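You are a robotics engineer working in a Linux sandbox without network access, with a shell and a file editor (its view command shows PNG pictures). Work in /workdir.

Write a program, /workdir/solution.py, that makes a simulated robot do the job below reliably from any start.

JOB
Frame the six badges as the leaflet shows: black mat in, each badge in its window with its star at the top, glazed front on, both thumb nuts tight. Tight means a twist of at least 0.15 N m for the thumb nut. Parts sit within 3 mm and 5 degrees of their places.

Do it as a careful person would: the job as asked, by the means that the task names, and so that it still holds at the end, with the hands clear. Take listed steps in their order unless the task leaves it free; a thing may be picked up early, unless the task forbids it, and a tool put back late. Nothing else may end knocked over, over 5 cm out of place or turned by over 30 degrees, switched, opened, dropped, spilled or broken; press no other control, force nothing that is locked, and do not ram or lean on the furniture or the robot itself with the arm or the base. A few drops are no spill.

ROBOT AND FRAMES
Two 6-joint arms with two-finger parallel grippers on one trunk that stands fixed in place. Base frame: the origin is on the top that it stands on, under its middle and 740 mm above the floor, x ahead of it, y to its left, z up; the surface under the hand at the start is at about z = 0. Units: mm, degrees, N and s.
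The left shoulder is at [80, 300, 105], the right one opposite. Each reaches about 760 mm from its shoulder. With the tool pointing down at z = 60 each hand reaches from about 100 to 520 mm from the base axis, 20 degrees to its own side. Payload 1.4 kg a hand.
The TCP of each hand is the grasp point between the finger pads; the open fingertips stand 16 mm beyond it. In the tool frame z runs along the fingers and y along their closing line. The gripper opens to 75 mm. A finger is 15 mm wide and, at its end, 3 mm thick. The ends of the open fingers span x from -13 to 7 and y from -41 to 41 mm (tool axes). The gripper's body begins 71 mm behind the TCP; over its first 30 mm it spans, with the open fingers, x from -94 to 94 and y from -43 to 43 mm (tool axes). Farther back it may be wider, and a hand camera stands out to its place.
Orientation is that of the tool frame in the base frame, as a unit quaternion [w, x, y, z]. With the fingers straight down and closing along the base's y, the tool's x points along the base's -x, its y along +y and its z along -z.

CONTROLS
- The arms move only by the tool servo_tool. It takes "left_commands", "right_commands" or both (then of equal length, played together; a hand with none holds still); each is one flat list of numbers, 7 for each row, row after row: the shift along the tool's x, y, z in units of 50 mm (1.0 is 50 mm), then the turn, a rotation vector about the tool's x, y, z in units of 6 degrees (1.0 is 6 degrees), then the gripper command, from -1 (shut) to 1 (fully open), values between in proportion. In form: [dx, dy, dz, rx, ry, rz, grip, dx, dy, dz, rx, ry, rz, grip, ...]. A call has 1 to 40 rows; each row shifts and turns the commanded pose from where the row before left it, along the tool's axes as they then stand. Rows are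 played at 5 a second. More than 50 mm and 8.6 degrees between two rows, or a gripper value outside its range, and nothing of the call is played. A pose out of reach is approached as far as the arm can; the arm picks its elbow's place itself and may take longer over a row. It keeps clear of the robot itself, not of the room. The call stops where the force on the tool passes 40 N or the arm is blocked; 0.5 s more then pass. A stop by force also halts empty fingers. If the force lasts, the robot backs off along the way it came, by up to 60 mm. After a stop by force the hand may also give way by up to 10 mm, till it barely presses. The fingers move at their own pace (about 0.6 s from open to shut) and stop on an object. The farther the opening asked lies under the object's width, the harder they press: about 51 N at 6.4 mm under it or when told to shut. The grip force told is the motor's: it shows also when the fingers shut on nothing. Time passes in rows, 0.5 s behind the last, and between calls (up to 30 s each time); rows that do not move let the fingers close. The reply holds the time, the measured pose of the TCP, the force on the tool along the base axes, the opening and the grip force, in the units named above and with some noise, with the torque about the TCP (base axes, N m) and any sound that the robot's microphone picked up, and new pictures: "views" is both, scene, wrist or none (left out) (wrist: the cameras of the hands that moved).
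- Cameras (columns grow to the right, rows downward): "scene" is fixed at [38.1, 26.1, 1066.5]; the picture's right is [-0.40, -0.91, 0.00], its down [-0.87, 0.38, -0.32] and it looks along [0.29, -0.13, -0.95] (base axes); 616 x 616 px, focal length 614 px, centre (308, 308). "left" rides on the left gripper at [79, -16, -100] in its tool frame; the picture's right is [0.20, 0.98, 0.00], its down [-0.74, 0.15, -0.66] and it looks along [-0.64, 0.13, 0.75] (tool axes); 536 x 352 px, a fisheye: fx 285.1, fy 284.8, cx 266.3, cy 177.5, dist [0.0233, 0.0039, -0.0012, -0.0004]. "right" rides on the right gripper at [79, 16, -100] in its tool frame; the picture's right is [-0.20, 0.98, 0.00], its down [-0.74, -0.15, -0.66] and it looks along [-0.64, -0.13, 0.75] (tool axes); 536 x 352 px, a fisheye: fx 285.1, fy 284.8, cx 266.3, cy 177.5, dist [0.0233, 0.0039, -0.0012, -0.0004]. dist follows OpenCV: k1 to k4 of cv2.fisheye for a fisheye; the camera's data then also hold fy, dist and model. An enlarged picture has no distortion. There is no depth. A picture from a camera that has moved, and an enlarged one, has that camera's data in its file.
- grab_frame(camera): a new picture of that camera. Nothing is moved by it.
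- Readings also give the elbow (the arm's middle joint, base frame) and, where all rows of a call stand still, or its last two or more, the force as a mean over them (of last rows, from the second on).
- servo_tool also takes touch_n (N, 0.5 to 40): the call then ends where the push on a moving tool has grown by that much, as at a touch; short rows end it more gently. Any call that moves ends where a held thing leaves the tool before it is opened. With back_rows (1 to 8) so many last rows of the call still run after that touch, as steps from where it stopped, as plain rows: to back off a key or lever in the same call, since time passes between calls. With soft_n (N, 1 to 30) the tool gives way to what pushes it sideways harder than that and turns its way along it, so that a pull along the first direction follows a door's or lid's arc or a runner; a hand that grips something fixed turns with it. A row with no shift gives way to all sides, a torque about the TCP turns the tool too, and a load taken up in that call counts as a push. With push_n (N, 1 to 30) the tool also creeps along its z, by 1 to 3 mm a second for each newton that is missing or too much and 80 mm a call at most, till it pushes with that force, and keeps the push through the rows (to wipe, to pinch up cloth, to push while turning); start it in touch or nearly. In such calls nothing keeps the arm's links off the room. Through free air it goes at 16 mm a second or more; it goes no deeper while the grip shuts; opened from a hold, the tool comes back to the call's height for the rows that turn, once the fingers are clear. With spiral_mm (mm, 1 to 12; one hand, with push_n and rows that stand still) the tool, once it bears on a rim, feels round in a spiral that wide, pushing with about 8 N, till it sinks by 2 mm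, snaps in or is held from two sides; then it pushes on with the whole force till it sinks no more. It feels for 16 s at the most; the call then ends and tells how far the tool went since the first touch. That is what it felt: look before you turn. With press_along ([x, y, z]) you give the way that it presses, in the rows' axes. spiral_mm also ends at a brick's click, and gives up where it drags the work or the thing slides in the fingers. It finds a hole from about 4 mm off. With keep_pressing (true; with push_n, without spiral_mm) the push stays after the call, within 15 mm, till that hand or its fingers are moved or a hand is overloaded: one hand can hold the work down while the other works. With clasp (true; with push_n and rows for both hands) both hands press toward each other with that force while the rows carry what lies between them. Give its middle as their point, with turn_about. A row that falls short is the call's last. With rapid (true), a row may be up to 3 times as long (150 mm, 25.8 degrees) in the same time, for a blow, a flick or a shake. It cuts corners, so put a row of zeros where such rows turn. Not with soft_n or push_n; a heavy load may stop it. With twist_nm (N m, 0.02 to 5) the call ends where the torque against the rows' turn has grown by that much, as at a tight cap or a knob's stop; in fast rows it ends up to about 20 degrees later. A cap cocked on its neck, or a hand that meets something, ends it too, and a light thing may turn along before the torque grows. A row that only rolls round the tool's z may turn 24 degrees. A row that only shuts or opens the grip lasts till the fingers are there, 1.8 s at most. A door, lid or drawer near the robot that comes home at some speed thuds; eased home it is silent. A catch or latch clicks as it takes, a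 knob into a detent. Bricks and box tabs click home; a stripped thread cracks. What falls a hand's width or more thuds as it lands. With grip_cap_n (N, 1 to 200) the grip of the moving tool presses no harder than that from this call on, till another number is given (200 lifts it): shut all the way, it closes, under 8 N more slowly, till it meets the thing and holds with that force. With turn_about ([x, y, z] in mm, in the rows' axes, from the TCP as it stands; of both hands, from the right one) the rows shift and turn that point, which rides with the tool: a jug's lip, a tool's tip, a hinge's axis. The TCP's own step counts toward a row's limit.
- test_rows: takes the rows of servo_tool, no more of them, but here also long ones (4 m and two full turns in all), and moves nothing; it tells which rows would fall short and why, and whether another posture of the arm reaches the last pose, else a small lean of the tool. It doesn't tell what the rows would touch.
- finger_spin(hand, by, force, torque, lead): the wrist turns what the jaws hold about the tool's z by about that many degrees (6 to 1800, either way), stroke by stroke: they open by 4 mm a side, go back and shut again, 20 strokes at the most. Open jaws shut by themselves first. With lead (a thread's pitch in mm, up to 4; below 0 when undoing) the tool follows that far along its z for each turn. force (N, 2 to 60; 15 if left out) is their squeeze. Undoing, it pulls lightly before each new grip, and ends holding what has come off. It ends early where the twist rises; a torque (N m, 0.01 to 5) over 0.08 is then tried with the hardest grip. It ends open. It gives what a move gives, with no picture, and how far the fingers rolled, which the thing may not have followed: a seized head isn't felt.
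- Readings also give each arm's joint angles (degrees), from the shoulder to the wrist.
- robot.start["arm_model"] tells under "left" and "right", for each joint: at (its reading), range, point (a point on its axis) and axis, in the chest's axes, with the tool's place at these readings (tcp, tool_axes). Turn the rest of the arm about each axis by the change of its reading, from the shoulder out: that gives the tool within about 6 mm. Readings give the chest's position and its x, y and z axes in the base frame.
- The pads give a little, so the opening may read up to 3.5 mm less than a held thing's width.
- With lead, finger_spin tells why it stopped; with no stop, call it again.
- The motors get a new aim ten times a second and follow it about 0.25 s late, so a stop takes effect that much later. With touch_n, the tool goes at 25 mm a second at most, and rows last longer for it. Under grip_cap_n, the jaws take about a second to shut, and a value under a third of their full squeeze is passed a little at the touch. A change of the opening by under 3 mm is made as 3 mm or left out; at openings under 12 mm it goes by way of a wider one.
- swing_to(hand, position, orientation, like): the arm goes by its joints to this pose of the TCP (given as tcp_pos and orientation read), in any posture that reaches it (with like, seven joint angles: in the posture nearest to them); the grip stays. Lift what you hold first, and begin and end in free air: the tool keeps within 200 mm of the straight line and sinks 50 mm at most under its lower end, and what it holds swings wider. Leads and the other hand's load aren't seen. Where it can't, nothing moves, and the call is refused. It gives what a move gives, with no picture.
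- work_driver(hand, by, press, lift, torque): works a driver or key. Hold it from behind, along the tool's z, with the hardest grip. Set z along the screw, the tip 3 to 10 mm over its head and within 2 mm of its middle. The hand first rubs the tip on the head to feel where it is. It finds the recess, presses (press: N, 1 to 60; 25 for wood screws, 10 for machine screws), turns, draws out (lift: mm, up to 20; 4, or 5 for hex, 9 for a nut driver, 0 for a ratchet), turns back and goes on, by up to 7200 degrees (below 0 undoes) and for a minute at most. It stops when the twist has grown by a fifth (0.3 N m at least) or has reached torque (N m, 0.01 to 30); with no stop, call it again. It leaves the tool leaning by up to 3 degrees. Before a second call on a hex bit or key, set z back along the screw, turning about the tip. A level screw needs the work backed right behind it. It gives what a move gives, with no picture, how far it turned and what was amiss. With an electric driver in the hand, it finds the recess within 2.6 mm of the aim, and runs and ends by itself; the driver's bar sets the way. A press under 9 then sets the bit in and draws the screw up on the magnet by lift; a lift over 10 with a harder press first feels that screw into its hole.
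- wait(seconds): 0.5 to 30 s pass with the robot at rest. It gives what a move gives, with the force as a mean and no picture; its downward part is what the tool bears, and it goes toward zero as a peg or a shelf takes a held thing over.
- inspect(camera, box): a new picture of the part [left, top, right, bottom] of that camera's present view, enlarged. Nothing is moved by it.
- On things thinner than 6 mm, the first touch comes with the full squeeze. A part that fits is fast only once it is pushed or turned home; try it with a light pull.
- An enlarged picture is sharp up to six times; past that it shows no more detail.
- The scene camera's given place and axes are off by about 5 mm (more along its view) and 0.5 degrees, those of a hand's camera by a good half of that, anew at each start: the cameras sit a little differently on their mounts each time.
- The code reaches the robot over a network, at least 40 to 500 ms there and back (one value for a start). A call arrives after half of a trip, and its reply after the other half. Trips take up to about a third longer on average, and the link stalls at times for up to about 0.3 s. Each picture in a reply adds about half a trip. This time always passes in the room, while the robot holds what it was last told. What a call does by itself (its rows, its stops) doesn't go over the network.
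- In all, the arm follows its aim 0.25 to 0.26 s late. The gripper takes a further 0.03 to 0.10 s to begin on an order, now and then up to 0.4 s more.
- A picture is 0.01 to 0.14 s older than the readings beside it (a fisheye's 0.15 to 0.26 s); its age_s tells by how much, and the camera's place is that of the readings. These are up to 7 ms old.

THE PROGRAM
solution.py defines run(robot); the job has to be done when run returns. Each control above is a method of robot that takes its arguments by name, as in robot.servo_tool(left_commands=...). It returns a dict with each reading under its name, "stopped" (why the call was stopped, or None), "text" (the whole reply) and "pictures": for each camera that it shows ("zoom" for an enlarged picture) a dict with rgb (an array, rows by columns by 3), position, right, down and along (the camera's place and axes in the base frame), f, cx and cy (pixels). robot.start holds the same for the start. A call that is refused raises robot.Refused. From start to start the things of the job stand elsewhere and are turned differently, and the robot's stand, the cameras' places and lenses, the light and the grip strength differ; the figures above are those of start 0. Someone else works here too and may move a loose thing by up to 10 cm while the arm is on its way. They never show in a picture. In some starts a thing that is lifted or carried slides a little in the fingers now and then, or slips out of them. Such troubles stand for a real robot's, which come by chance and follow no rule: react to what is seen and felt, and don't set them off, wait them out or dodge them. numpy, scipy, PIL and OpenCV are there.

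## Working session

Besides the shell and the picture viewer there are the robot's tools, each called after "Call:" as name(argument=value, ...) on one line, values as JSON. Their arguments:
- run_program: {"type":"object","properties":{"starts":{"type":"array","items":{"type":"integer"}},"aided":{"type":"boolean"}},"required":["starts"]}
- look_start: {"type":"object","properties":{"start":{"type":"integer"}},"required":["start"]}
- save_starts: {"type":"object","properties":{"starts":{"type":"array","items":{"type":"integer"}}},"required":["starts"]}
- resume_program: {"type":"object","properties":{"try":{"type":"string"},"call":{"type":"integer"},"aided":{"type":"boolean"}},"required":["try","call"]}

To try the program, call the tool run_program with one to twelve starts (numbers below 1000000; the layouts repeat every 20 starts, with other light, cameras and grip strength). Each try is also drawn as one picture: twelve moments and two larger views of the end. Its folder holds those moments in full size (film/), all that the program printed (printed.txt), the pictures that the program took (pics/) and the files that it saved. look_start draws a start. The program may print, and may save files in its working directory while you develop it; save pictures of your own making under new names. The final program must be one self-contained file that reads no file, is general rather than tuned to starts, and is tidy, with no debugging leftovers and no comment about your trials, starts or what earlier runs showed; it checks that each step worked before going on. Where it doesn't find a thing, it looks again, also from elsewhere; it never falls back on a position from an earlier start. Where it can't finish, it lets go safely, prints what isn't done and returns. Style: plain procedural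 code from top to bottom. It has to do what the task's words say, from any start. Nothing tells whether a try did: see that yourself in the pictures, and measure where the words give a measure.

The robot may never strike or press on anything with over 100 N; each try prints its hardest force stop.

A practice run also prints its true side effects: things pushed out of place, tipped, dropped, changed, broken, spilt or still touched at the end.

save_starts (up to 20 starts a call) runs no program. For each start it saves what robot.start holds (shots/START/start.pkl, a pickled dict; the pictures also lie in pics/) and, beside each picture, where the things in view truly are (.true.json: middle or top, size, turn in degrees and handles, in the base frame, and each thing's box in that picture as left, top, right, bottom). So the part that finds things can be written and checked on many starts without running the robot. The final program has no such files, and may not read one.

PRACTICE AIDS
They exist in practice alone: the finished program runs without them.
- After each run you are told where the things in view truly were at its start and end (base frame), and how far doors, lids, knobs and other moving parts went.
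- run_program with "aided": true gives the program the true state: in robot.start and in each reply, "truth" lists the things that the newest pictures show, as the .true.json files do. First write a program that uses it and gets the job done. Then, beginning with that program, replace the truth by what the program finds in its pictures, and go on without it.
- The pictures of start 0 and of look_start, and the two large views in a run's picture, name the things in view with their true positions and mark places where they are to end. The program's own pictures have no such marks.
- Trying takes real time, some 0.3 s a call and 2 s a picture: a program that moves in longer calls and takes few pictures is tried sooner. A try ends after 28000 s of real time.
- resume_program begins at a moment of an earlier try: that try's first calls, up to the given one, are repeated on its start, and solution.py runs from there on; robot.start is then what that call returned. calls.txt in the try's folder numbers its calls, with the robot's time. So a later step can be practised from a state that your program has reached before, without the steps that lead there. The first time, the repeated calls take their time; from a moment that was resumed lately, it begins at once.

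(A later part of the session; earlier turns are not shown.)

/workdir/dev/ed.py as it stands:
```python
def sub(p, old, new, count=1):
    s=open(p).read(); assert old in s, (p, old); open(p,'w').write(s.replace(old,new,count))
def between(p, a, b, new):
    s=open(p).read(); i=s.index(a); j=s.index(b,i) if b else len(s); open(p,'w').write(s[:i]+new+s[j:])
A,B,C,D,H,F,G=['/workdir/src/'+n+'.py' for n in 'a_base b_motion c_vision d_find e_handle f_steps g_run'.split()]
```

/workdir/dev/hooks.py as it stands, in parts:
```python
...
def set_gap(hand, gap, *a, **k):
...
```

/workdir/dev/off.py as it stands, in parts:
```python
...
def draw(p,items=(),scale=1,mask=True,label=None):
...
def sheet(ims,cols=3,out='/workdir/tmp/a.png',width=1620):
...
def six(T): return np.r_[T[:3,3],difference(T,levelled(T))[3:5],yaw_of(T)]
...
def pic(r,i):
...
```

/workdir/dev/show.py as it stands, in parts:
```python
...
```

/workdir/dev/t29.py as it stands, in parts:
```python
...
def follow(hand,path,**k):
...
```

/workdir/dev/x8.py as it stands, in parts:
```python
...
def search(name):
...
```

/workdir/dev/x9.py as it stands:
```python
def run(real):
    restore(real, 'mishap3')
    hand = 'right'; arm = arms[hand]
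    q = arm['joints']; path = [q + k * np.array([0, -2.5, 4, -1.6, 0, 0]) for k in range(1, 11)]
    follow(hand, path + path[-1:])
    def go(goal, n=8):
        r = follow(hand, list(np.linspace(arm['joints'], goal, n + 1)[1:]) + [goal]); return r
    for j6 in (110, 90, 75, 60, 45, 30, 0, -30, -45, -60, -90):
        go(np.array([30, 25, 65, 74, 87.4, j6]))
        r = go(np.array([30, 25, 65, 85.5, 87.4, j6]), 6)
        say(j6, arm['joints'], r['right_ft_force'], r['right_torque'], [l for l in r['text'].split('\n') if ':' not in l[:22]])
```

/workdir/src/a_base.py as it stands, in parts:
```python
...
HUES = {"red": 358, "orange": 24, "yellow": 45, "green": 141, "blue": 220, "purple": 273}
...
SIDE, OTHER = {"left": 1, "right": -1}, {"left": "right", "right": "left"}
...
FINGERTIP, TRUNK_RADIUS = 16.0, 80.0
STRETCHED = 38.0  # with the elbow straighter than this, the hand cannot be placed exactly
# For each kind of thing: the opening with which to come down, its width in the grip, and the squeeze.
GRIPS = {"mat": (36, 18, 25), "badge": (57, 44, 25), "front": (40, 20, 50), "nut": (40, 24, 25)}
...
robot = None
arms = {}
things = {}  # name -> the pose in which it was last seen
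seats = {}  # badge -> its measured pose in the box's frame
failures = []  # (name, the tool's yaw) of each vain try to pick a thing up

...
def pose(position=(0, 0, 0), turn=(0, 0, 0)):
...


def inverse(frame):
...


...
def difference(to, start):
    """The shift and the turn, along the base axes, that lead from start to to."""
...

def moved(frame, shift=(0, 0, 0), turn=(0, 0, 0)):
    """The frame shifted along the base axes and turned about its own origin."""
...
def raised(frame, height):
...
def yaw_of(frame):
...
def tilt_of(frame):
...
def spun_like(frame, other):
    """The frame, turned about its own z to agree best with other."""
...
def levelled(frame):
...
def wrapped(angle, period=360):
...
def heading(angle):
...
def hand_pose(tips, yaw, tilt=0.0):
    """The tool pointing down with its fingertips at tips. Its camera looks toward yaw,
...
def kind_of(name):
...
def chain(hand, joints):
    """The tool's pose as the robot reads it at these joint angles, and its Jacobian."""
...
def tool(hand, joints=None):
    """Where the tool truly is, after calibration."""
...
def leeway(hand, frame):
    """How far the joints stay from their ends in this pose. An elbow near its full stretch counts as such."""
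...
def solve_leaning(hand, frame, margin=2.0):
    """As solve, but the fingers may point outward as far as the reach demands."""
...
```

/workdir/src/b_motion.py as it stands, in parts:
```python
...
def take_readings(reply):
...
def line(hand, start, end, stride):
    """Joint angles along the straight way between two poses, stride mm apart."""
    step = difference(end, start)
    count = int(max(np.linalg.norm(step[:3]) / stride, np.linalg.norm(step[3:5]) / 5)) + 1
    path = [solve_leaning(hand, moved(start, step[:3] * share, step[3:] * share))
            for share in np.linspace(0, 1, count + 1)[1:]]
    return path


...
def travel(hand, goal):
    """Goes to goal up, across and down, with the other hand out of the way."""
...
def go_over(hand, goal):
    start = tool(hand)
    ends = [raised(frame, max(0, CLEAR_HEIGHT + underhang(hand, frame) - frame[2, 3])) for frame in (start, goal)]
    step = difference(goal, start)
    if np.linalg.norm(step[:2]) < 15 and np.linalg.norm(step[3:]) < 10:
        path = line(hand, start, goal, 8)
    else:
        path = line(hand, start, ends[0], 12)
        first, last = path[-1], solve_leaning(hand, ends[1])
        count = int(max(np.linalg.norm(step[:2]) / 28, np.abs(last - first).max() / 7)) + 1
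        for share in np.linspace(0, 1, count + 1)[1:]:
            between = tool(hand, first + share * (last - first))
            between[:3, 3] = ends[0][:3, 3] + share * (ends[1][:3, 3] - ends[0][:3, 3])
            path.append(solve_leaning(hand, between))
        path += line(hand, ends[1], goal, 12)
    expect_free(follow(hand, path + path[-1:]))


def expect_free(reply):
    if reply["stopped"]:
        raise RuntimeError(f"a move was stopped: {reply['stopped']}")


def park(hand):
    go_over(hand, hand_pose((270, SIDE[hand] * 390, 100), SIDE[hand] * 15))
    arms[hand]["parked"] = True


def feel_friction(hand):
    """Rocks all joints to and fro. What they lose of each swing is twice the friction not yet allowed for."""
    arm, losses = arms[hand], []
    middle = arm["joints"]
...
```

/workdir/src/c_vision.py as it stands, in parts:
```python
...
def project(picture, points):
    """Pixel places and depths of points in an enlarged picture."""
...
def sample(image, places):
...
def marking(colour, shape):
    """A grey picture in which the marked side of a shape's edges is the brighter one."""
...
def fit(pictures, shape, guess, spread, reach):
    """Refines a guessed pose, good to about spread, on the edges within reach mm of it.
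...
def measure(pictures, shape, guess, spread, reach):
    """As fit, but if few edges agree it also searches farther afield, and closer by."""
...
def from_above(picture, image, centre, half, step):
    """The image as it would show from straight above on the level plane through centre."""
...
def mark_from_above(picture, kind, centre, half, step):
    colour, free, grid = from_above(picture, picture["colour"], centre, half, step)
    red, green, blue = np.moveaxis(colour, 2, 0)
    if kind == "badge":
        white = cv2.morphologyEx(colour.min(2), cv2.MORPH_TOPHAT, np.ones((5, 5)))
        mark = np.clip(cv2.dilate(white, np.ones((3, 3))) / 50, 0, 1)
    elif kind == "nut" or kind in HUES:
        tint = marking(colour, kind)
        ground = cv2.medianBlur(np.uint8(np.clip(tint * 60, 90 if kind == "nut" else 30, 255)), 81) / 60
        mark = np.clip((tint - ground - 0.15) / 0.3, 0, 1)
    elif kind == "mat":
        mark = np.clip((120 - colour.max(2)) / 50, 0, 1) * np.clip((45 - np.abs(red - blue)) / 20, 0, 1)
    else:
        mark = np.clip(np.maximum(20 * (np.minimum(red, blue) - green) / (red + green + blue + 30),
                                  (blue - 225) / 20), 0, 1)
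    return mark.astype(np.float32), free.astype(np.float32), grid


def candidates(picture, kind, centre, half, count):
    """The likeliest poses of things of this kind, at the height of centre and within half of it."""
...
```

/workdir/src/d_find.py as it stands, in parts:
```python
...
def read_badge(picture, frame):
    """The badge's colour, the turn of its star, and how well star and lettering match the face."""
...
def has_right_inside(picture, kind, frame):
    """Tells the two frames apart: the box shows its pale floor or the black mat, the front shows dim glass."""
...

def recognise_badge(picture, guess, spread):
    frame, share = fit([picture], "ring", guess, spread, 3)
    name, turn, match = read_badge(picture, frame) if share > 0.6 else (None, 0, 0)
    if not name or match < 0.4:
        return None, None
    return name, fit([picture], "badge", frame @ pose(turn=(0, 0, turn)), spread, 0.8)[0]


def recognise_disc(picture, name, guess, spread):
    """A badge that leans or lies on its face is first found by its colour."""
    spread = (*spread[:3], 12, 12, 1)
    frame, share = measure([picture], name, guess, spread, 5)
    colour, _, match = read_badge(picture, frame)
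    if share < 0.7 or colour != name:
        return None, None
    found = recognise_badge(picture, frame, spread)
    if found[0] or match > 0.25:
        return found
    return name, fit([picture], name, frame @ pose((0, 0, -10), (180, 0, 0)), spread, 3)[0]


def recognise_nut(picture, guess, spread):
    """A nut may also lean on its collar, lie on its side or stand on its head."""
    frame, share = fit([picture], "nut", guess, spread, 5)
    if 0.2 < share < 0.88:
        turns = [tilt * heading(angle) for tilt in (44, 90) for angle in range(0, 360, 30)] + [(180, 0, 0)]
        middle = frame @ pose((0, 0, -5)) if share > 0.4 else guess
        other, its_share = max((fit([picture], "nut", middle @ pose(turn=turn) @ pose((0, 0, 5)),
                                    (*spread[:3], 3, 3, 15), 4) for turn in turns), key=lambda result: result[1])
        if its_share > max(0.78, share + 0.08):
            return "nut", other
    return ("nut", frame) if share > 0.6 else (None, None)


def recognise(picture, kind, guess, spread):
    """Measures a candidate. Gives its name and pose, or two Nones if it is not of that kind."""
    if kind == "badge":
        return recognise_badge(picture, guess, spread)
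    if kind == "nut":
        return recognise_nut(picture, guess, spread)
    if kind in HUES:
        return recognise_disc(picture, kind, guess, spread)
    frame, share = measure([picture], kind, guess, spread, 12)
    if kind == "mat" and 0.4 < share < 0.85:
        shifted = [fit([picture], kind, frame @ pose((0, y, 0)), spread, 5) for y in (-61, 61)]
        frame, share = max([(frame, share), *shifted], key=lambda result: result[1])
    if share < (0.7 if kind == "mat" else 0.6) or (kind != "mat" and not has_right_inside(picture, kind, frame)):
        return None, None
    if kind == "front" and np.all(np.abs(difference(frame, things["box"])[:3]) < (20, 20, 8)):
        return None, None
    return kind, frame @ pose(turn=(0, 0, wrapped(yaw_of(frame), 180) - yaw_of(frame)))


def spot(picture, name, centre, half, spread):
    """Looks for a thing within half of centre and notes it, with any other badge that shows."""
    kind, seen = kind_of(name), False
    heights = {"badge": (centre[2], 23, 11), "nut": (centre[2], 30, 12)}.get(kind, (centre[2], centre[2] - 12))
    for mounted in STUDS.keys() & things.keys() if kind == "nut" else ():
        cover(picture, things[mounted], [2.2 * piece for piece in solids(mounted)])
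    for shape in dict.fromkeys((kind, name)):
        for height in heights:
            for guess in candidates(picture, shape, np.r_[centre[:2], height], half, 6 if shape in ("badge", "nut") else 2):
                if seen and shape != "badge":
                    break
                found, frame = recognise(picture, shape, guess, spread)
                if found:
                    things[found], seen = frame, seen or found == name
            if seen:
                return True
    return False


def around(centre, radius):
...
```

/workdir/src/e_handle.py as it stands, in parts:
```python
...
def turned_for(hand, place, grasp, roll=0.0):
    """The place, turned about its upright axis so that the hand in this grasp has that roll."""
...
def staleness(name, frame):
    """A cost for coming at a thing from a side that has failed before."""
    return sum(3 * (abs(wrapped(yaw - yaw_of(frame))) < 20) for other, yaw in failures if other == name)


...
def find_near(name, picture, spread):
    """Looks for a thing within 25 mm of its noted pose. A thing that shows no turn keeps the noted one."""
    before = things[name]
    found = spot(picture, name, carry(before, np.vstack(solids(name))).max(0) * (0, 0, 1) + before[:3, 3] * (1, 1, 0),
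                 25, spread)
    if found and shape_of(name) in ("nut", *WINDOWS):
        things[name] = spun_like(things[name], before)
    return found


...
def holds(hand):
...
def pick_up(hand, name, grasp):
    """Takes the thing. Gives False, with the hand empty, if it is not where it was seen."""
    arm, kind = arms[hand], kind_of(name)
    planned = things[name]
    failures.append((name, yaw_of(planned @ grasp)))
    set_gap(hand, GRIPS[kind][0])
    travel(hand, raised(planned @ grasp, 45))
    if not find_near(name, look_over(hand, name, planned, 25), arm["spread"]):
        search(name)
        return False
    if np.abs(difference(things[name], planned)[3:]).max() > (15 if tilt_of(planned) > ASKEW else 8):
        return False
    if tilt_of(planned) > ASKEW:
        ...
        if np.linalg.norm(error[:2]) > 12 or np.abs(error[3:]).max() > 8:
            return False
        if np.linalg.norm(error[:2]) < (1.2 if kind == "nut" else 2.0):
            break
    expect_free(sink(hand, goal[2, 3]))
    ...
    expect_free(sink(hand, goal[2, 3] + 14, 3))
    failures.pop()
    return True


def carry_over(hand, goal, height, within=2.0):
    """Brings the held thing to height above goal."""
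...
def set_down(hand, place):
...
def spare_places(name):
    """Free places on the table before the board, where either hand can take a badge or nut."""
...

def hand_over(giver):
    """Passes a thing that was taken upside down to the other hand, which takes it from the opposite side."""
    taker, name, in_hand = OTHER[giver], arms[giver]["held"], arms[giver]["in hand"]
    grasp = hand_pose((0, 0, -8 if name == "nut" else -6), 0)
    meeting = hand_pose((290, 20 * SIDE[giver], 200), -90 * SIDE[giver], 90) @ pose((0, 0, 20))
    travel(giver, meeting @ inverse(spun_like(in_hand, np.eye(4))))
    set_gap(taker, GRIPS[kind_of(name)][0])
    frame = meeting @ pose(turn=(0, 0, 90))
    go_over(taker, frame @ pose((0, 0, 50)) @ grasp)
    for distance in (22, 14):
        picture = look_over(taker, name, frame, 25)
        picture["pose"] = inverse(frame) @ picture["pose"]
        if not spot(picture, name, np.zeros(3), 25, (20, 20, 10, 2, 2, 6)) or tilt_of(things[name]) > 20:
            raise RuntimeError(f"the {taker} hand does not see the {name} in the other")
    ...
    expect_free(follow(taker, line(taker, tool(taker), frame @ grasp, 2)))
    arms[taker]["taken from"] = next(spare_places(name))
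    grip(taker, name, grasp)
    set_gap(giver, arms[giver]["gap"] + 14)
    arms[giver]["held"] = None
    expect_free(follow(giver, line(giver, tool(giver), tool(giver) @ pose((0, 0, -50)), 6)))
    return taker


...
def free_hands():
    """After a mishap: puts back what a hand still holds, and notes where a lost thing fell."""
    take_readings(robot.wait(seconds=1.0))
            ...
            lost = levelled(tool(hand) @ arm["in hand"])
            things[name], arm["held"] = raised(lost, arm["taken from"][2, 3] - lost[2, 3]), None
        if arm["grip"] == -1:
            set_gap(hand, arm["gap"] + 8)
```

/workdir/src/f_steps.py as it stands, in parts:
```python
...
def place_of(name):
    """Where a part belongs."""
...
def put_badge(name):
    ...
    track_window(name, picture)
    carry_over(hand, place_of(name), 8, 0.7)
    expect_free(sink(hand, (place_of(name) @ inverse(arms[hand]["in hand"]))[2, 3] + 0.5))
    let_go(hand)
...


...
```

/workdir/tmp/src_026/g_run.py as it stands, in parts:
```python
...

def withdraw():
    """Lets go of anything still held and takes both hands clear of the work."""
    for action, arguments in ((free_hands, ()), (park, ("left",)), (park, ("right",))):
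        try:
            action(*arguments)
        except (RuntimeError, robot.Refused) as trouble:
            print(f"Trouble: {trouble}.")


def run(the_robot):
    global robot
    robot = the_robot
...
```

```bash
cd /workdir/dev; python3 - <<'E'
from ed import *
sub(A,"STRETCHED = 38.0","STRETCHED = 36.0")
sub(A,"failures = []  # (name, the tool's yaw) of each vain try to pick a thing up","approaches = []  # (name, the tool's yaw) of each try to pick a thing up")
# arrival check
sub(B,'''    expect_free(follow(hand, path + path[-1:]))


def expect_free''','''    expect_free(follow(hand, path + path[-1:]))
    if np.linalg.norm(difference(tool(hand, path[-1]), tool(hand))[:3]) > 30:
        unwind(hand)
        raise RuntimeError(f"the {hand} hand did not arrive")


def unwind(hand):
    """Frees an arm that has lost touch with its aim, by sending its joints to a pose above where it stands."""
    joints = solve_leaning(hand, raised(tool(hand), 70), 8.0)
    frame = chain(hand, joints)[0]
    orientation = np.roll(Rotation.from_matrix(frame[:3, :3]).as_quat(), 1)
    take_readings(robot.swing_to(hand=hand, position=frame[:3, 3].tolist(), orientation=orientation.tolist(),
                                 like=np.insert(joints, 2, 0).tolist()))


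def expect_free''')
sub(B,'''    path = [solve_leaning(hand, moved(start, step[:3] * share, step[3:] * share))
            for share in np.linspace(0, 1, count + 1)[1:]]
    return path
''','''    return [solve_leaning(hand, moved(start, step[:3] * share, step[3:] * share))
            for share in np.linspace(0, 1, count + 1)[1:]]
''')
sub(H,'''    """A cost for coming at a thing from a side that has failed before."""
    return sum(3 * (abs(wrapped(yaw - yaw_of(frame))) < 20) for other, yaw in failures if other == name)''','''    """A cost for coming at a thing from a side that has been tried before."""
    return sum(3 * (abs(wrapped(yaw - yaw_of(frame))) < 20) for other, yaw in approaches if other == name)''')
sub(H,"    failures.append((name, yaw_of(planned @ grasp)))","    approaches.append((name, yaw_of(planned @ grasp)))")
sub(H,"    failures.pop()\n","")
between(H,'def hand_over(','    for distance in (22, 14):','''def hand_over(giver):
    """Passes a thing that was taken upside down to the other hand, which takes it from the opposite side."""
    taker, name = OTHER[giver], arms[giver]["held"]
    hold, grasp = inverse(spun_like(arms[giver]["in hand"], np.eye(4))), hand_pose((0, 0, -8 if name == "nut" else -6), 0)
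    crosswise, back = pose(turn=(0, 0, -90 * SIDE[giver])), pose((0, 0, -36))
    approach = crosswise @ pose((0, 0, 50)) @ grasp
    meeting = max((hand_pose((250, y, 250), -90 * SIDE[giver], tilt) for y in (-25, 0, 25) for tilt in range(70, 111, 10)),
                  key=lambda place: min(leeway(giver, place @ hold @ back), leeway(taker, place @ approach)))
    travel(giver, meeting @ hold)
    set_gap(taker, GRIPS[kind_of(name)][0])
    go_over(taker, meeting @ approach)
    frame = meeting @ crosswise
''')
sub(H,'''    arms[taker]["taken from"] = next(spare_places(name))
''','''    arms[taker]["taken from"] = turned_for(taker, next(spare_places(name)), grasp)
''')
sub(H,"tool(giver) @ pose((0, 0, -50)), 6)))","tool(giver) @ back, 6)))")
sub(F,'''    carry_over(hand, place_of(name), 8, 0.7)
''','''    if np.linalg.norm(carry_over(hand, place_of(name), 8, 0.7)[:2]) > 2:
        raise RuntimeError(f"the {name} badge could not be lined up with its window")
''')
between(G,'def withdraw','def run(','''def withdraw():
    """Lets go of anything still held and takes both hands clear of the work."""
    for action, arguments in 2 * [(free_hands, ()), (park, ("left",)), (park, ("right",))]:
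        try:
            if not all(arm["parked"] and not arm["held"] for arm in arms.values()):
                action(*arguments)
        except (RuntimeError, robot.Refused) as trouble:
            print(f"Trouble: {trouble}.")


''')
E
cat > t31.py <<'E'
# tilted front / mat recognition
from off import *
for r,ids,kind,truth in (('028_72',range(77,92),'front',(334,53,63)),('028_83',range(101,125),'front',(366,227,57)),('028_81',range(18,24),'mat',(343,-76,39))):
    for i in ids:
        p=pic(r,i)
        if p['cam']=='scene': continue
        things.clear(); things.update(p['things']); c=np.array(truth,float)
        u,d=project(p,c[None]); 
        if not(0<u[0,0]<536 and 0<u[0,1]<536): continue
        t=time.time(); ok=spot(p,kind,c*(1,1,0)+(0,0,34 if kind=='front' else 22),60,[20,20,6,1.5,1.5,6])
        print(r,i,ok,six(things[kind]) if ok else '',round(time.time()-t,1))
E
python3 t31.py
```

```text
028_72 77 False  1.7
028_72 78 False  1.4
028_72 81 False  1.7
028_72 82 False  1.8
028_72 83 False  1.5
028_72 84 False  1.6
028_72 85 False  1.5
028_72 86 False  1.6
028_72 87 False  1.5
028_72 88 False  1.6
028_72 89 False  1.6
028_72 90 False  1.8
028_72 91 False  1.5
028_83 101 False  1.5
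028_83 102 False  1.4
028_83 109 False  1.3
028_83 110 False  1.6
028_83 111 False  1.1
028_83 115 False  1.0
028_83 116 False  1.7
028_83 117 False  1.0
028_83 119 False  1.2
028_83 120 False  1.0
028_81 19 False  0.8
028_81 20 False  0.8
028_81 21 True [344.95 -70.2   35.7   -0.71  15.95  -0.39] 0.6
028_81 22 True [344.73 -70.58  36.31  -1.04  15.72  -0.26] 0.7
028_81 23 True [343.58 -72.03  35.87  -1.28  16.25  -0.47] 0.6
```

```bash
cd /workdir/dev; python3 show.py 4 028_72 77 78 81 82 028_83 101 102 110 028_81 19
```

```text
(no output)
```

View /workdir/tmp/a.png

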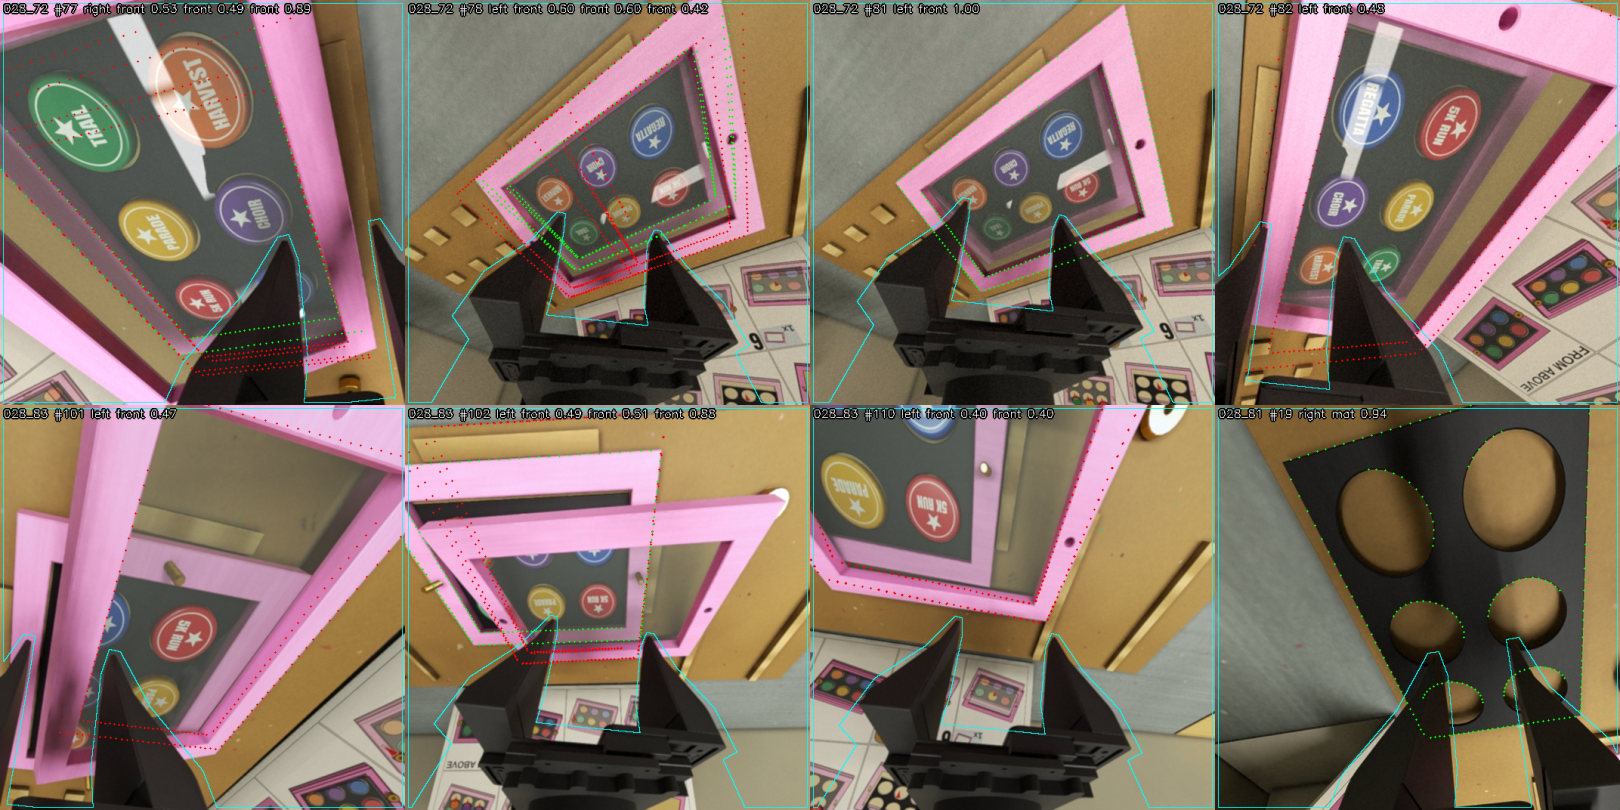

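```bash
cd /workdir/dev; python3 - <<'E'
from ed import *
between(D,'def recognise(picture','def spot(','''def recognise_board(picture, kind, guess, spread):
    """The box, the front or the mat. The last two may lean on something, and the mat's windows repeat."""
    frame, share = measure([picture], kind, guess, spread, 12)
    if kind != "box" and 0.3 < share < 0.85:
        guesses = [moved(guess, (0, 0, 22), 13 * heading(angle)) for angle in range(0, 360, 45)]
        guesses += [frame @ pose((0, y, 0)) for y in (-61, 61) if kind == "mat"]
        other = max((fit([picture], kind, start, (20, 20, 12, 5, 5, 6), 16) for start in guesses), key=lambda result: result[1])
        frame, share = other if other[1] > max(0.75, share + 0.1) else (frame, share)
    if share < (0.7 if kind == "mat" else 0.6) or (kind != "mat" and not has_right_inside(picture, kind, frame)):
        return None, None
    if kind == "front" and np.all(np.abs(difference(frame, things["box"])[:3]) < (20, 20, 8)):
        return None, None
    return kind, frame @ pose(turn=(0, 0, wrapped(yaw_of(frame), 180) - yaw_of(frame)))


def recognise(picture, kind, guess, spread):
    """Measures a candidate. Gives its name and pose, or two Nones if it is not of that kind."""
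    if kind == "badge":
        return recognise_badge(picture, guess, spread)
    if kind == "nut":
        return recognise_nut(picture, guess, spread)
    if kind in HUES:
        return recognise_disc(picture, kind, guess, spread)
    return recognise_board(picture, kind, guess, spread)


''')
sub(H,'''    before = things[name]
    found = spot(''','''    before = things[name]
    if name in ("front", "mat") and tilt_of(before) > 5:
        found, frame = recognise(picture, name, before, spread)
        if found:
            things[name] = frame
            return True
    found = spot(''')
sub(H,'''    """After a mishap: puts back what a hand still holds, and notes where a lost thing fell."""''','''    """After a mishap: puts back what a hand still holds, and looks where a lost thing fell."""''')
sub(H,'''arm["taken from"][2, 3] - lost[2, 3]), None
''','''arm["taken from"][2, 3] - lost[2, 3]), None
            search(name)
''')
E
python3 t31.py
```

```text
028_72 77 True [335.69  55.02  63.49  -0.66 -16.17  -0.68] 2.0
028_72 78 True [334.    52.8   63.5   -0.44 -15.38  -1.2 ] 1.7
028_72 81 False  3.3
028_72 82 True [335.79  54.78  63.94  -0.21 -15.66  -1.37] 4.0
028_72 83 False  3.2
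028_72 84 True [337.22  55.06  63.39  -0.43 -15.99  -0.87] 4.1
028_72 85 True [334.01  53.23  63.18  -0.55 -15.42  -1.44] 1.6
028_72 86 True [335.95  53.79  63.45  -0.21 -15.92  -1.34] 4.0
028_72 87 False  3.2
028_72 88 False  3.8
028_72 89 False  3.0
028_72 90 True [335.97  54.48  63.72  -0.19 -15.65  -1.36] 3.5
028_72 91 True [335.17  54.97  63.22  -0.33 -15.39  -0.82] 1.4
028_83 101 False  3.3
028_83 102 False  2.9
028_83 109 False  2.7
028_83 110 True [377.28 227.78  57.09   0.67  15.48  -1.07] 4.3
028_83 111 False  1.8
028_83 115 False  1.0
028_83 116 False  3.3
028_83 117 False  1.0
028_83 119 False  1.2
028_83 120 False  1.0
028_81 19 False  0.9
028_81 20 False  0.9
028_81 21 True [344.95 -70.2   35.7   -0.71  15.95  -0.39] 0.6
028_81 22 True [344.73 -70.58  36.31  -1.04  15.72  -0.26] 0.8
028_81 23 True [343.58 -72.03  35.87  -1.28  16.25  -0.47] 0.7
```

```bash
cd /workdir/dev; python3 - <<'E'
from ed import *
between(H,'def free_hands',None,'''def free_hands():
    """After a mishap: puts back what a hand still holds, and looks where a lost thing fell."""
    take_readings(robot.wait(seconds=1.0))
    for hand, arm in arms.items():
        if holds(hand):
            set_down(hand, arm["taken from"])
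        lost, arm["held"] = arm["held"], None
        if arm["grip"] == -1:
            set_gap(hand, arm["gap"] + 8)
        if lost:
            place = levelled(tool(hand) @ arm["in hand"])
            things[lost] = raised(place, arm["taken from"][2, 3] - place[2, 3])
            go_over(hand, raised(tool(hand), 40))
            search(lost)


''')
E
cat > t32.py <<'E'
from off import *
ims=[]
for r,ids,name,truth in (('028_80',range(24,70),'green',(422,140,25)),):
    for i in ids:
        try: p=pic(r,i)
        except Exception: break
        things.clear(); things.update(p['things']); c=np.array(truth,float)
        u,d=project(p,c[None])
        H,W=p['free'].shape
        if not(0<u[0,0]<W and 0<u[0,1]<H and d[0]>30): continue
        im=draw(p,label=f'{i} {p["cam"]}'); cv2.circle(im,tuple(int(v) for v in u[0]),40,(255,0,0),1); ims.append(im)
print(len(ims)); sheet(ims[:8],4)
E
python3 t32.py
```

```text
18
```

View /workdir/tmp/a.png

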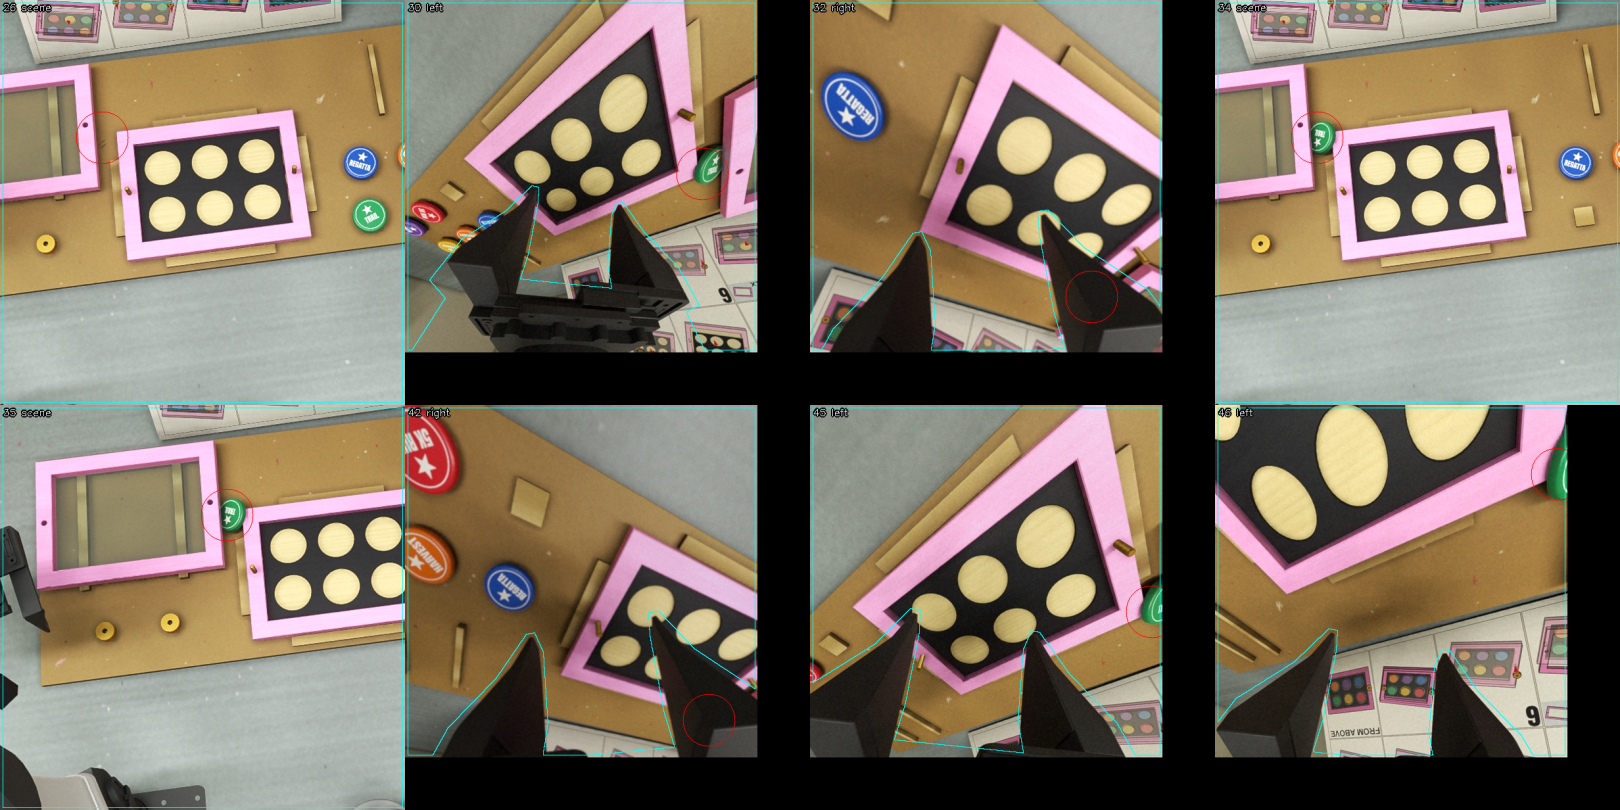

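```bash
cd /workdir/dev; python3 - <<'E'
from ed import *
between(D,'def recognise_badge','def recognise_nut','''def recognise_badge(picture, guess, spread):
    frame, share = fit([picture], "ring", guess, spread, 3)
    name, turn, match = read_badge(picture, frame) if share > 0.6 else (None, 0, 0)
    if not name or match < 0.4:
        return None, None
    return name, fit([picture], "badge", frame @ pose(turn=(0, 0, turn)), spread, 0.8)[0]


def best_fit(picture, shape, guesses, spread, reach):
    return max((fit([picture], shape, guess, spread, reach) for guess in guesses), key=lambda result: result[1])


def recognise_disc(picture, name, guess, spread):
    """A badge that leans or lies on its face is first found by its colour."""
    spread = (*spread[:3], 12, 12, 1)
    frame, share = measure([picture], name, guess, spread, 5)
    if 0.2 < share < 0.8:
        guesses = [frame] + [moved(guess, (0, 0, 5), 35 * heading(angle)) for angle in range(0, 360, 45)]
        frame, share = best_fit(picture, name, guesses, spread, 6)
    colour, _, match = read_badge(picture, frame)
    if share < 0.7 or colour != name:
        return None, None
    found = recognise_badge(picture, frame, spread)
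    if found[0] or match > 0.25:
        return found
    return name, fit([picture], name, frame @ pose((0, 0, -10), (180, 0, 0)), spread, 3)[0]


''')
sub(D,'''        other, its_share = max((fit([picture], "nut", middle @ pose(turn=turn) @ pose((0, 0, 5)),
                                    (*spread[:3], 3, 3, 15), 4) for turn in turns), key=lambda result: result[1])
''','''        guesses = [middle @ pose(turn=turn) @ pose((0, 0, 5)) for turn in turns]
        other, its_share = best_fit(picture, "nut", guesses, (*spread[:3], 3, 3, 15), 4)
''')
sub(D,'''        other = max((fit([picture], kind, start, (20, 20, 12, 5, 5, 6), 16) for start in guesses), key=lambda result: result[1])
''','''        other = best_fit(picture, kind, guesses, (20, 20, 12, 5, 5, 6), 16)
''')
E
cat > t32.py <<'E'
from off import *
ims=[]
for r,ids,name,truth in (('028_80',range(24,70),'green',(422,140,25)),):
    for i in ids:
        try: p=pic(r,i)
        except Exception: break
        things.clear(); things.update(p['things']); c=np.array(truth,float)
        u,d=project(p,c[None])
        H,W=p['free'].shape
        if not(0<u[0,0]<W and 0<u[0,1]<H and d[0]>30) or i<30: continue
        things.pop(name,None); t=time.time()
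        ok=spot(p,name,c*(1,1,0)+(0,0,22),100,[40,40,10,1,1,6] if p['cam']=='scene' else [20,20,6,1.5,1.5,6])
        print(i,p['cam'],ok,(six(things[name]),tilt_of(things[name])) if ok else '',round(time.time()-t,1))
        im=draw(p,[(name,things[name])] if ok else [],label=f'{i} {p["cam"]}'); ims.append(im)
sheet(ims[:20],5)
E
python3 t32.py
```

```text
30 left False  0.4
32 right False  0.4
34 scene False  0.6
35 scene False  0.6
42 right False  0.4
45 left False  0.6
46 left False  0.4
48 left False  0.4
49 left False  0.6
50 left False  0.4
51 left False  0.6
52 left False  0.6
53 left False  0.4
66 left False  0.4
67 left False  0.5
68 left False  0.3
69 left False  0.4
```

```bash
cd /workdir/dev; cat > t33.py <<'E'
from off import *
ims=[]
r='028_80'; name='green'; c=np.array((422,140,22.))
for i in (30,34,35,48,49,51,52):
    p=pic(r,i); things.clear(); things.update(p['things'])
    sp=[40,40,10,12,12,1] if p['cam']=='scene' else [20,20,6,12,12,1]
    G=candidates(p,name,c,100,2); items=[]
    for g in G:
        f,s=measure([p],name,g,sp,5)
        f2,s2=best_fit(p,name,[f]+[moved(g,(0,0,5),35*heading(a)) for a in range(0,360,45)],sp,6)
        print(i,six(g),round(s,2),six(f2),round(s2,2),read_badge(p,f2)); items.append((name,f2))
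    im=draw(p,items,label=f'{i} {p["cam"]}',scale=3); u=project(p,c[None])[0][0]*3
    im=np.pad(im,((200,200),(200,200),(0,0))); x,y=int(u[0])+200,int(u[1])+200; ims.append(im[y-200:y+200,x-200:x+200])
sheet(ims,4)
E
python3 t33.py
```

```text
(no output)
```

View /workdir/tmp/a.png

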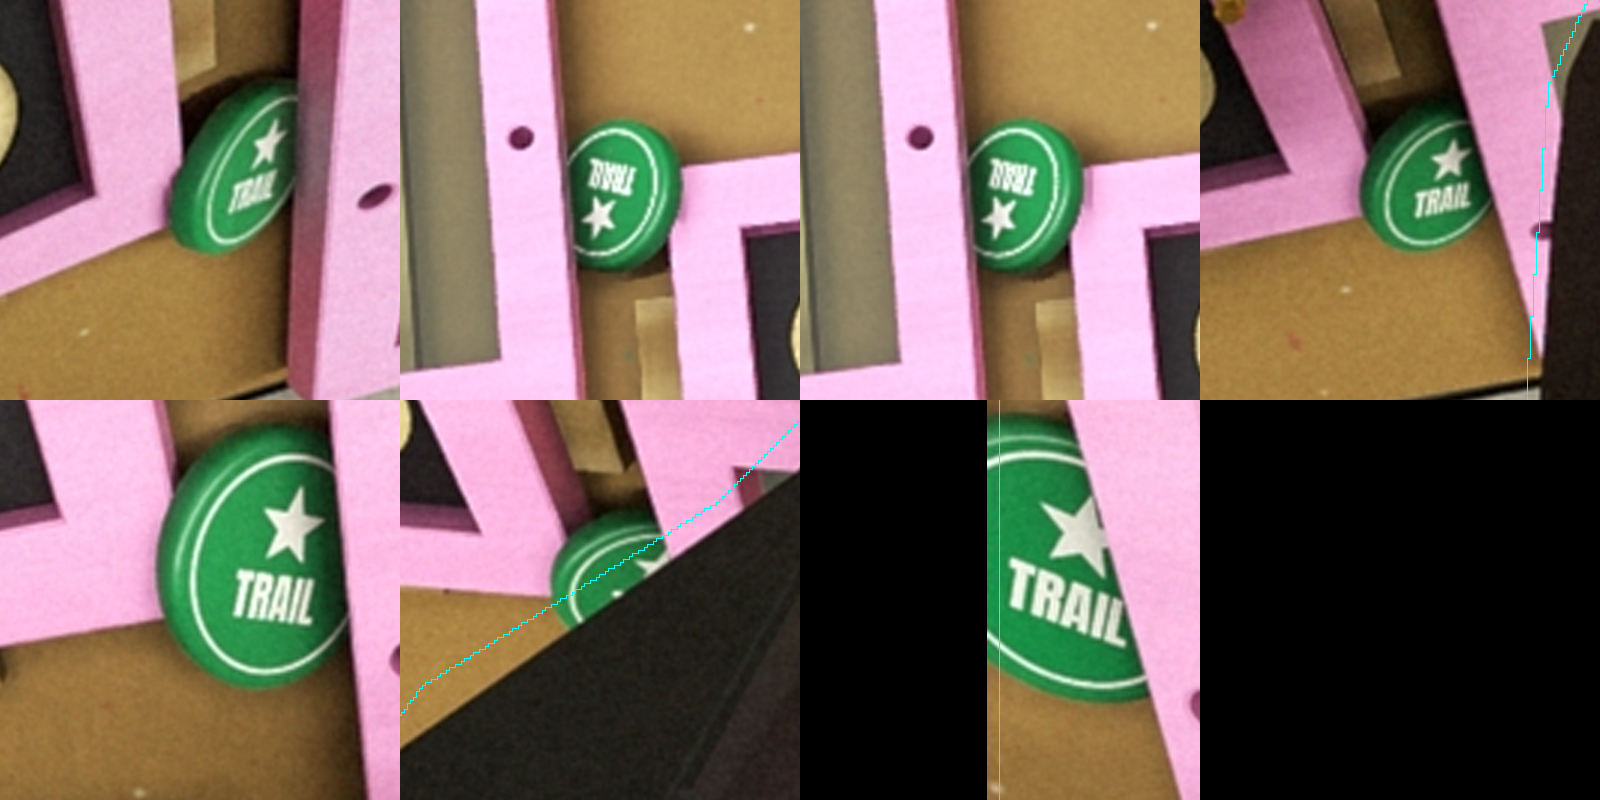

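```bash
cd /workdir/dev; cat > t34.py <<'E'
from off import *
r='028_80'; name='green'; c=np.array((422,140,22.))
p=pic(r,34)
colour, free, grid = from_above(p, p["colour"], c, 140, 1.5)
t=marking(colour,name); n=len(t)//2
print(colour[n,n-8:n+8], t[n,n-8:n+8], t.dtype, free[n,n])
m,free,grid=mark_from_above(p,name,c,140,1.5); print(m[n,n-20:n+20])
print(candidates(p,name,c,100,2))
E
python3 t34.py
```

```text
[[ 59.1  166.54  96.08]
 [ 45.77 163.69  88.49]
 [ 47.81 161.54  89.1 ]
 [ 57.39 161.74  93.71]
 [ 60.48 159.11  93.07]
 [ 61.18 156.13  91.98]
 [104.3  180.14 127.91]
 [129.08 185.66 145.61]
 [127.   168.91 136.87]
 [176.66 201.09 178.39]
 [125.47 154.5  129.07]
 [ 44.09  89.91  55.85]
 [ 27.25  71.74  39.17]
 [ 31.11  60.01  36.08]
 [ 71.87  70.42  63.4 ]
 [136.95 104.36 119.02]] [ 0.79  0.95  0.91  0.79  0.74  0.72  0.44  0.3   0.24  0.11  0.17  0.53  0.67  0.46  0.   -0.21] float32 1.0
[0.   0.   0.   0.   0.   0.   0.   0.16 0.   0.   0.   0.   0.48 1.   0.87 0.47 0.31 0.24 0.   0.   0.   0.   0.   0.   0.05 0.   0.   0.   0.   0.   0.   0.   0.   0.   0.   0.   0.   0.   0.
 0.  ]
[]
```

```bash
cd /workdir/dev; cat > t35.py <<'E'
# dropped badges: recognition in the pictures that follow the drop
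from off import *
import re
from multiprocessing import Pool
cases=[]
for d in sorted(glob.glob('/workdir/runs/02[78]_start*')):
    L=open(d+'/log.txt').read().split('\n')
    for k,l in enumerate(L):
        m=re.search(r'TRUTH (\w+) souvenir badge \[(.*)\] yaw (\S+) tilt (\d+)',l)
        if not m or int(m[4])<8: continue
        ids=[]
        for l2 in L[k:]:
            if 'gap' in l2 and ' 0 -> ' in l2: break
            m2=re.search(r'spot (\d+)',l2)
            if m2: ids.append(int(m2[1]))
        for i in ids[:40]: cases.append((d,i,m[1],np.array(eval(m[2]),float),int(m[4])))
def go(c):
    d,i,name,t,tilt=c; p=pic(d,i); things.clear(); things.update(p['things']); things.pop(name,None)
    pts=around(t,24); u,dd=project(p,pts)
    if (sample(p['free'],u[None])[0]>.99).mean()<.8 or dd.min()<30: return None
    ok=spot(p,name,t*(1,1,0)+(15,-10,22),100,[40,40,10,1,1,6] if p['cam']=='scene' else [20,20,6,1.5,1.5,6])
    return d[-11:],i,p['cam'],name,tilt,ok,(round(tilt_of(things[name])),np.linalg.norm(things[name][:2,3]-t[:2]).round()) if ok else ''
if __name__=='__main__':
    cv2.setNumThreads(1)
    R=[r for r in Pool(8).map(go,cases) if r]
    for r in R:
        if not r[5] or abs(r[6][0]-r[4])>8 or r[6][1]>25: print(*r)
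    print(len(R),sum(r[5] for r in R))
E
nproc; python3 t35.py; sed -i 's/90 if kind == "nut" else 30, 255/90 if kind == "nut" else 12, 255/' ../src/c_vision.py; echo ---; python3 t35.py
```

```text
2
028_start73 34 left green 10 False 
028_start74 53 left purple 13 True (3, np.float64(9.0))
028_start74 55 right purple 13 False 
028_start74 56 scene purple 13 False 
028_start74 57 scene purple 13 False 
028_start74 58 scene purple 13 False 
028_start74 61 right purple 13 False 
028_start74 69 left purple 13 False 
028_start74 71 right purple 13 False 
028_start74 73 left purple 13 False 
028_start78 31 left green 171 False 
028_start78 35 scene green 171 False 
028_start78 36 scene green 171 False 
028_start80 30 left green 30 False 
028_start80 34 scene green 30 False 
028_start80 35 scene green 30 False 
028_start80 48 left green 30 False 
028_start80 49 left green 30 False 
028_start80 67 left green 30 False 
028_start83 65 left orange 12 False 
028_start87 38 scene yellow 180 True (171, np.float64(6.0))
47 28
---
028_start73 34 left green 10 False 
028_start74 53 left purple 13 True (3, np.float64(9.0))
028_start74 56 scene purple 13 True (14, np.float64(42.0))
028_start74 57 scene purple 13 False 
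028_start74 58 scene purple 13 False 
028_start74 61 right purple 13 False 
028_start74 69 left purple 13 False 
028_start74 71 right purple 13 True (133, np.float64(12.0))
028_start74 73 left purple 13 False 
028_start78 35 scene green 171 False 
028_start78 36 scene green 171 False 
028_start80 30 left green 30 False 
028_start80 34 scene green 30 False 
028_start80 35 scene green 30 False 
028_start80 48 left green 30 False 
028_start80 49 left green 30 False 
028_start80 67 left green 30 False 
028_start83 65 left orange 12 False 
028_start87 38 scene yellow 180 True (171, np.float64(6.0))
47 32
```

```bash
cd /workdir/dev; sed -i 's/print(i,six(g),round(s,2),six(f2),round(s2,2),read_badge(p,f2))/print(i,six(g),round(s,2),six(f2),round(s2,2),read_badge(p,f2),fit([p],"ring",f2,sp,3)[1])/' t33.py; python3 t33.py
```

```text
30 [418.5 147.   22.    0.    0.    0. ] 0.82 [431.68 157.79   9.89 -29.46  -5.8    0.98] 0.73 ('green', np.int64(141), np.float64(0.48434223437001966)) 0.49166666666666664
34 [423. 132.  22.   0.   0.   0.] 0.56 [422.09 137.5   25.7  -39.57  -3.27   0.14] 0.79 ('green', np.int64(147), np.float64(0.6019891133437503)) 0.5833333333333334
35 [423. 132.  22.   0.   0.   0.] 0.76 [421.58 137.54  27.17 -39.28  -1.04   0.04] 0.74 ('green', np.int64(147), np.float64(0.6402107972750801)) 0.6
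48 [417. 147.  22.   0.   0.   0.] 0.57 [416.83 153.11  24.37 -31.19   7.16   0.2 ] 0.63 ('green', np.int64(150), np.float64(0.4886008809819988)) 0.45
49 [417. 150.  22.   0.   0.   0.] 0.51 [418.08 154.95  21.39 -47.56  -4.09   0.5 ] 0.64 ('green', np.int64(144), np.float64(0.551632597457919)) 0.7416666666666667
52 [415.5 144.   22.    0.    0.    0. ] 0.54 [417.21 140.67  27.02  20.91  26.6    4.47] 0.57 (None, 0, 0) 0.31666666666666665
```

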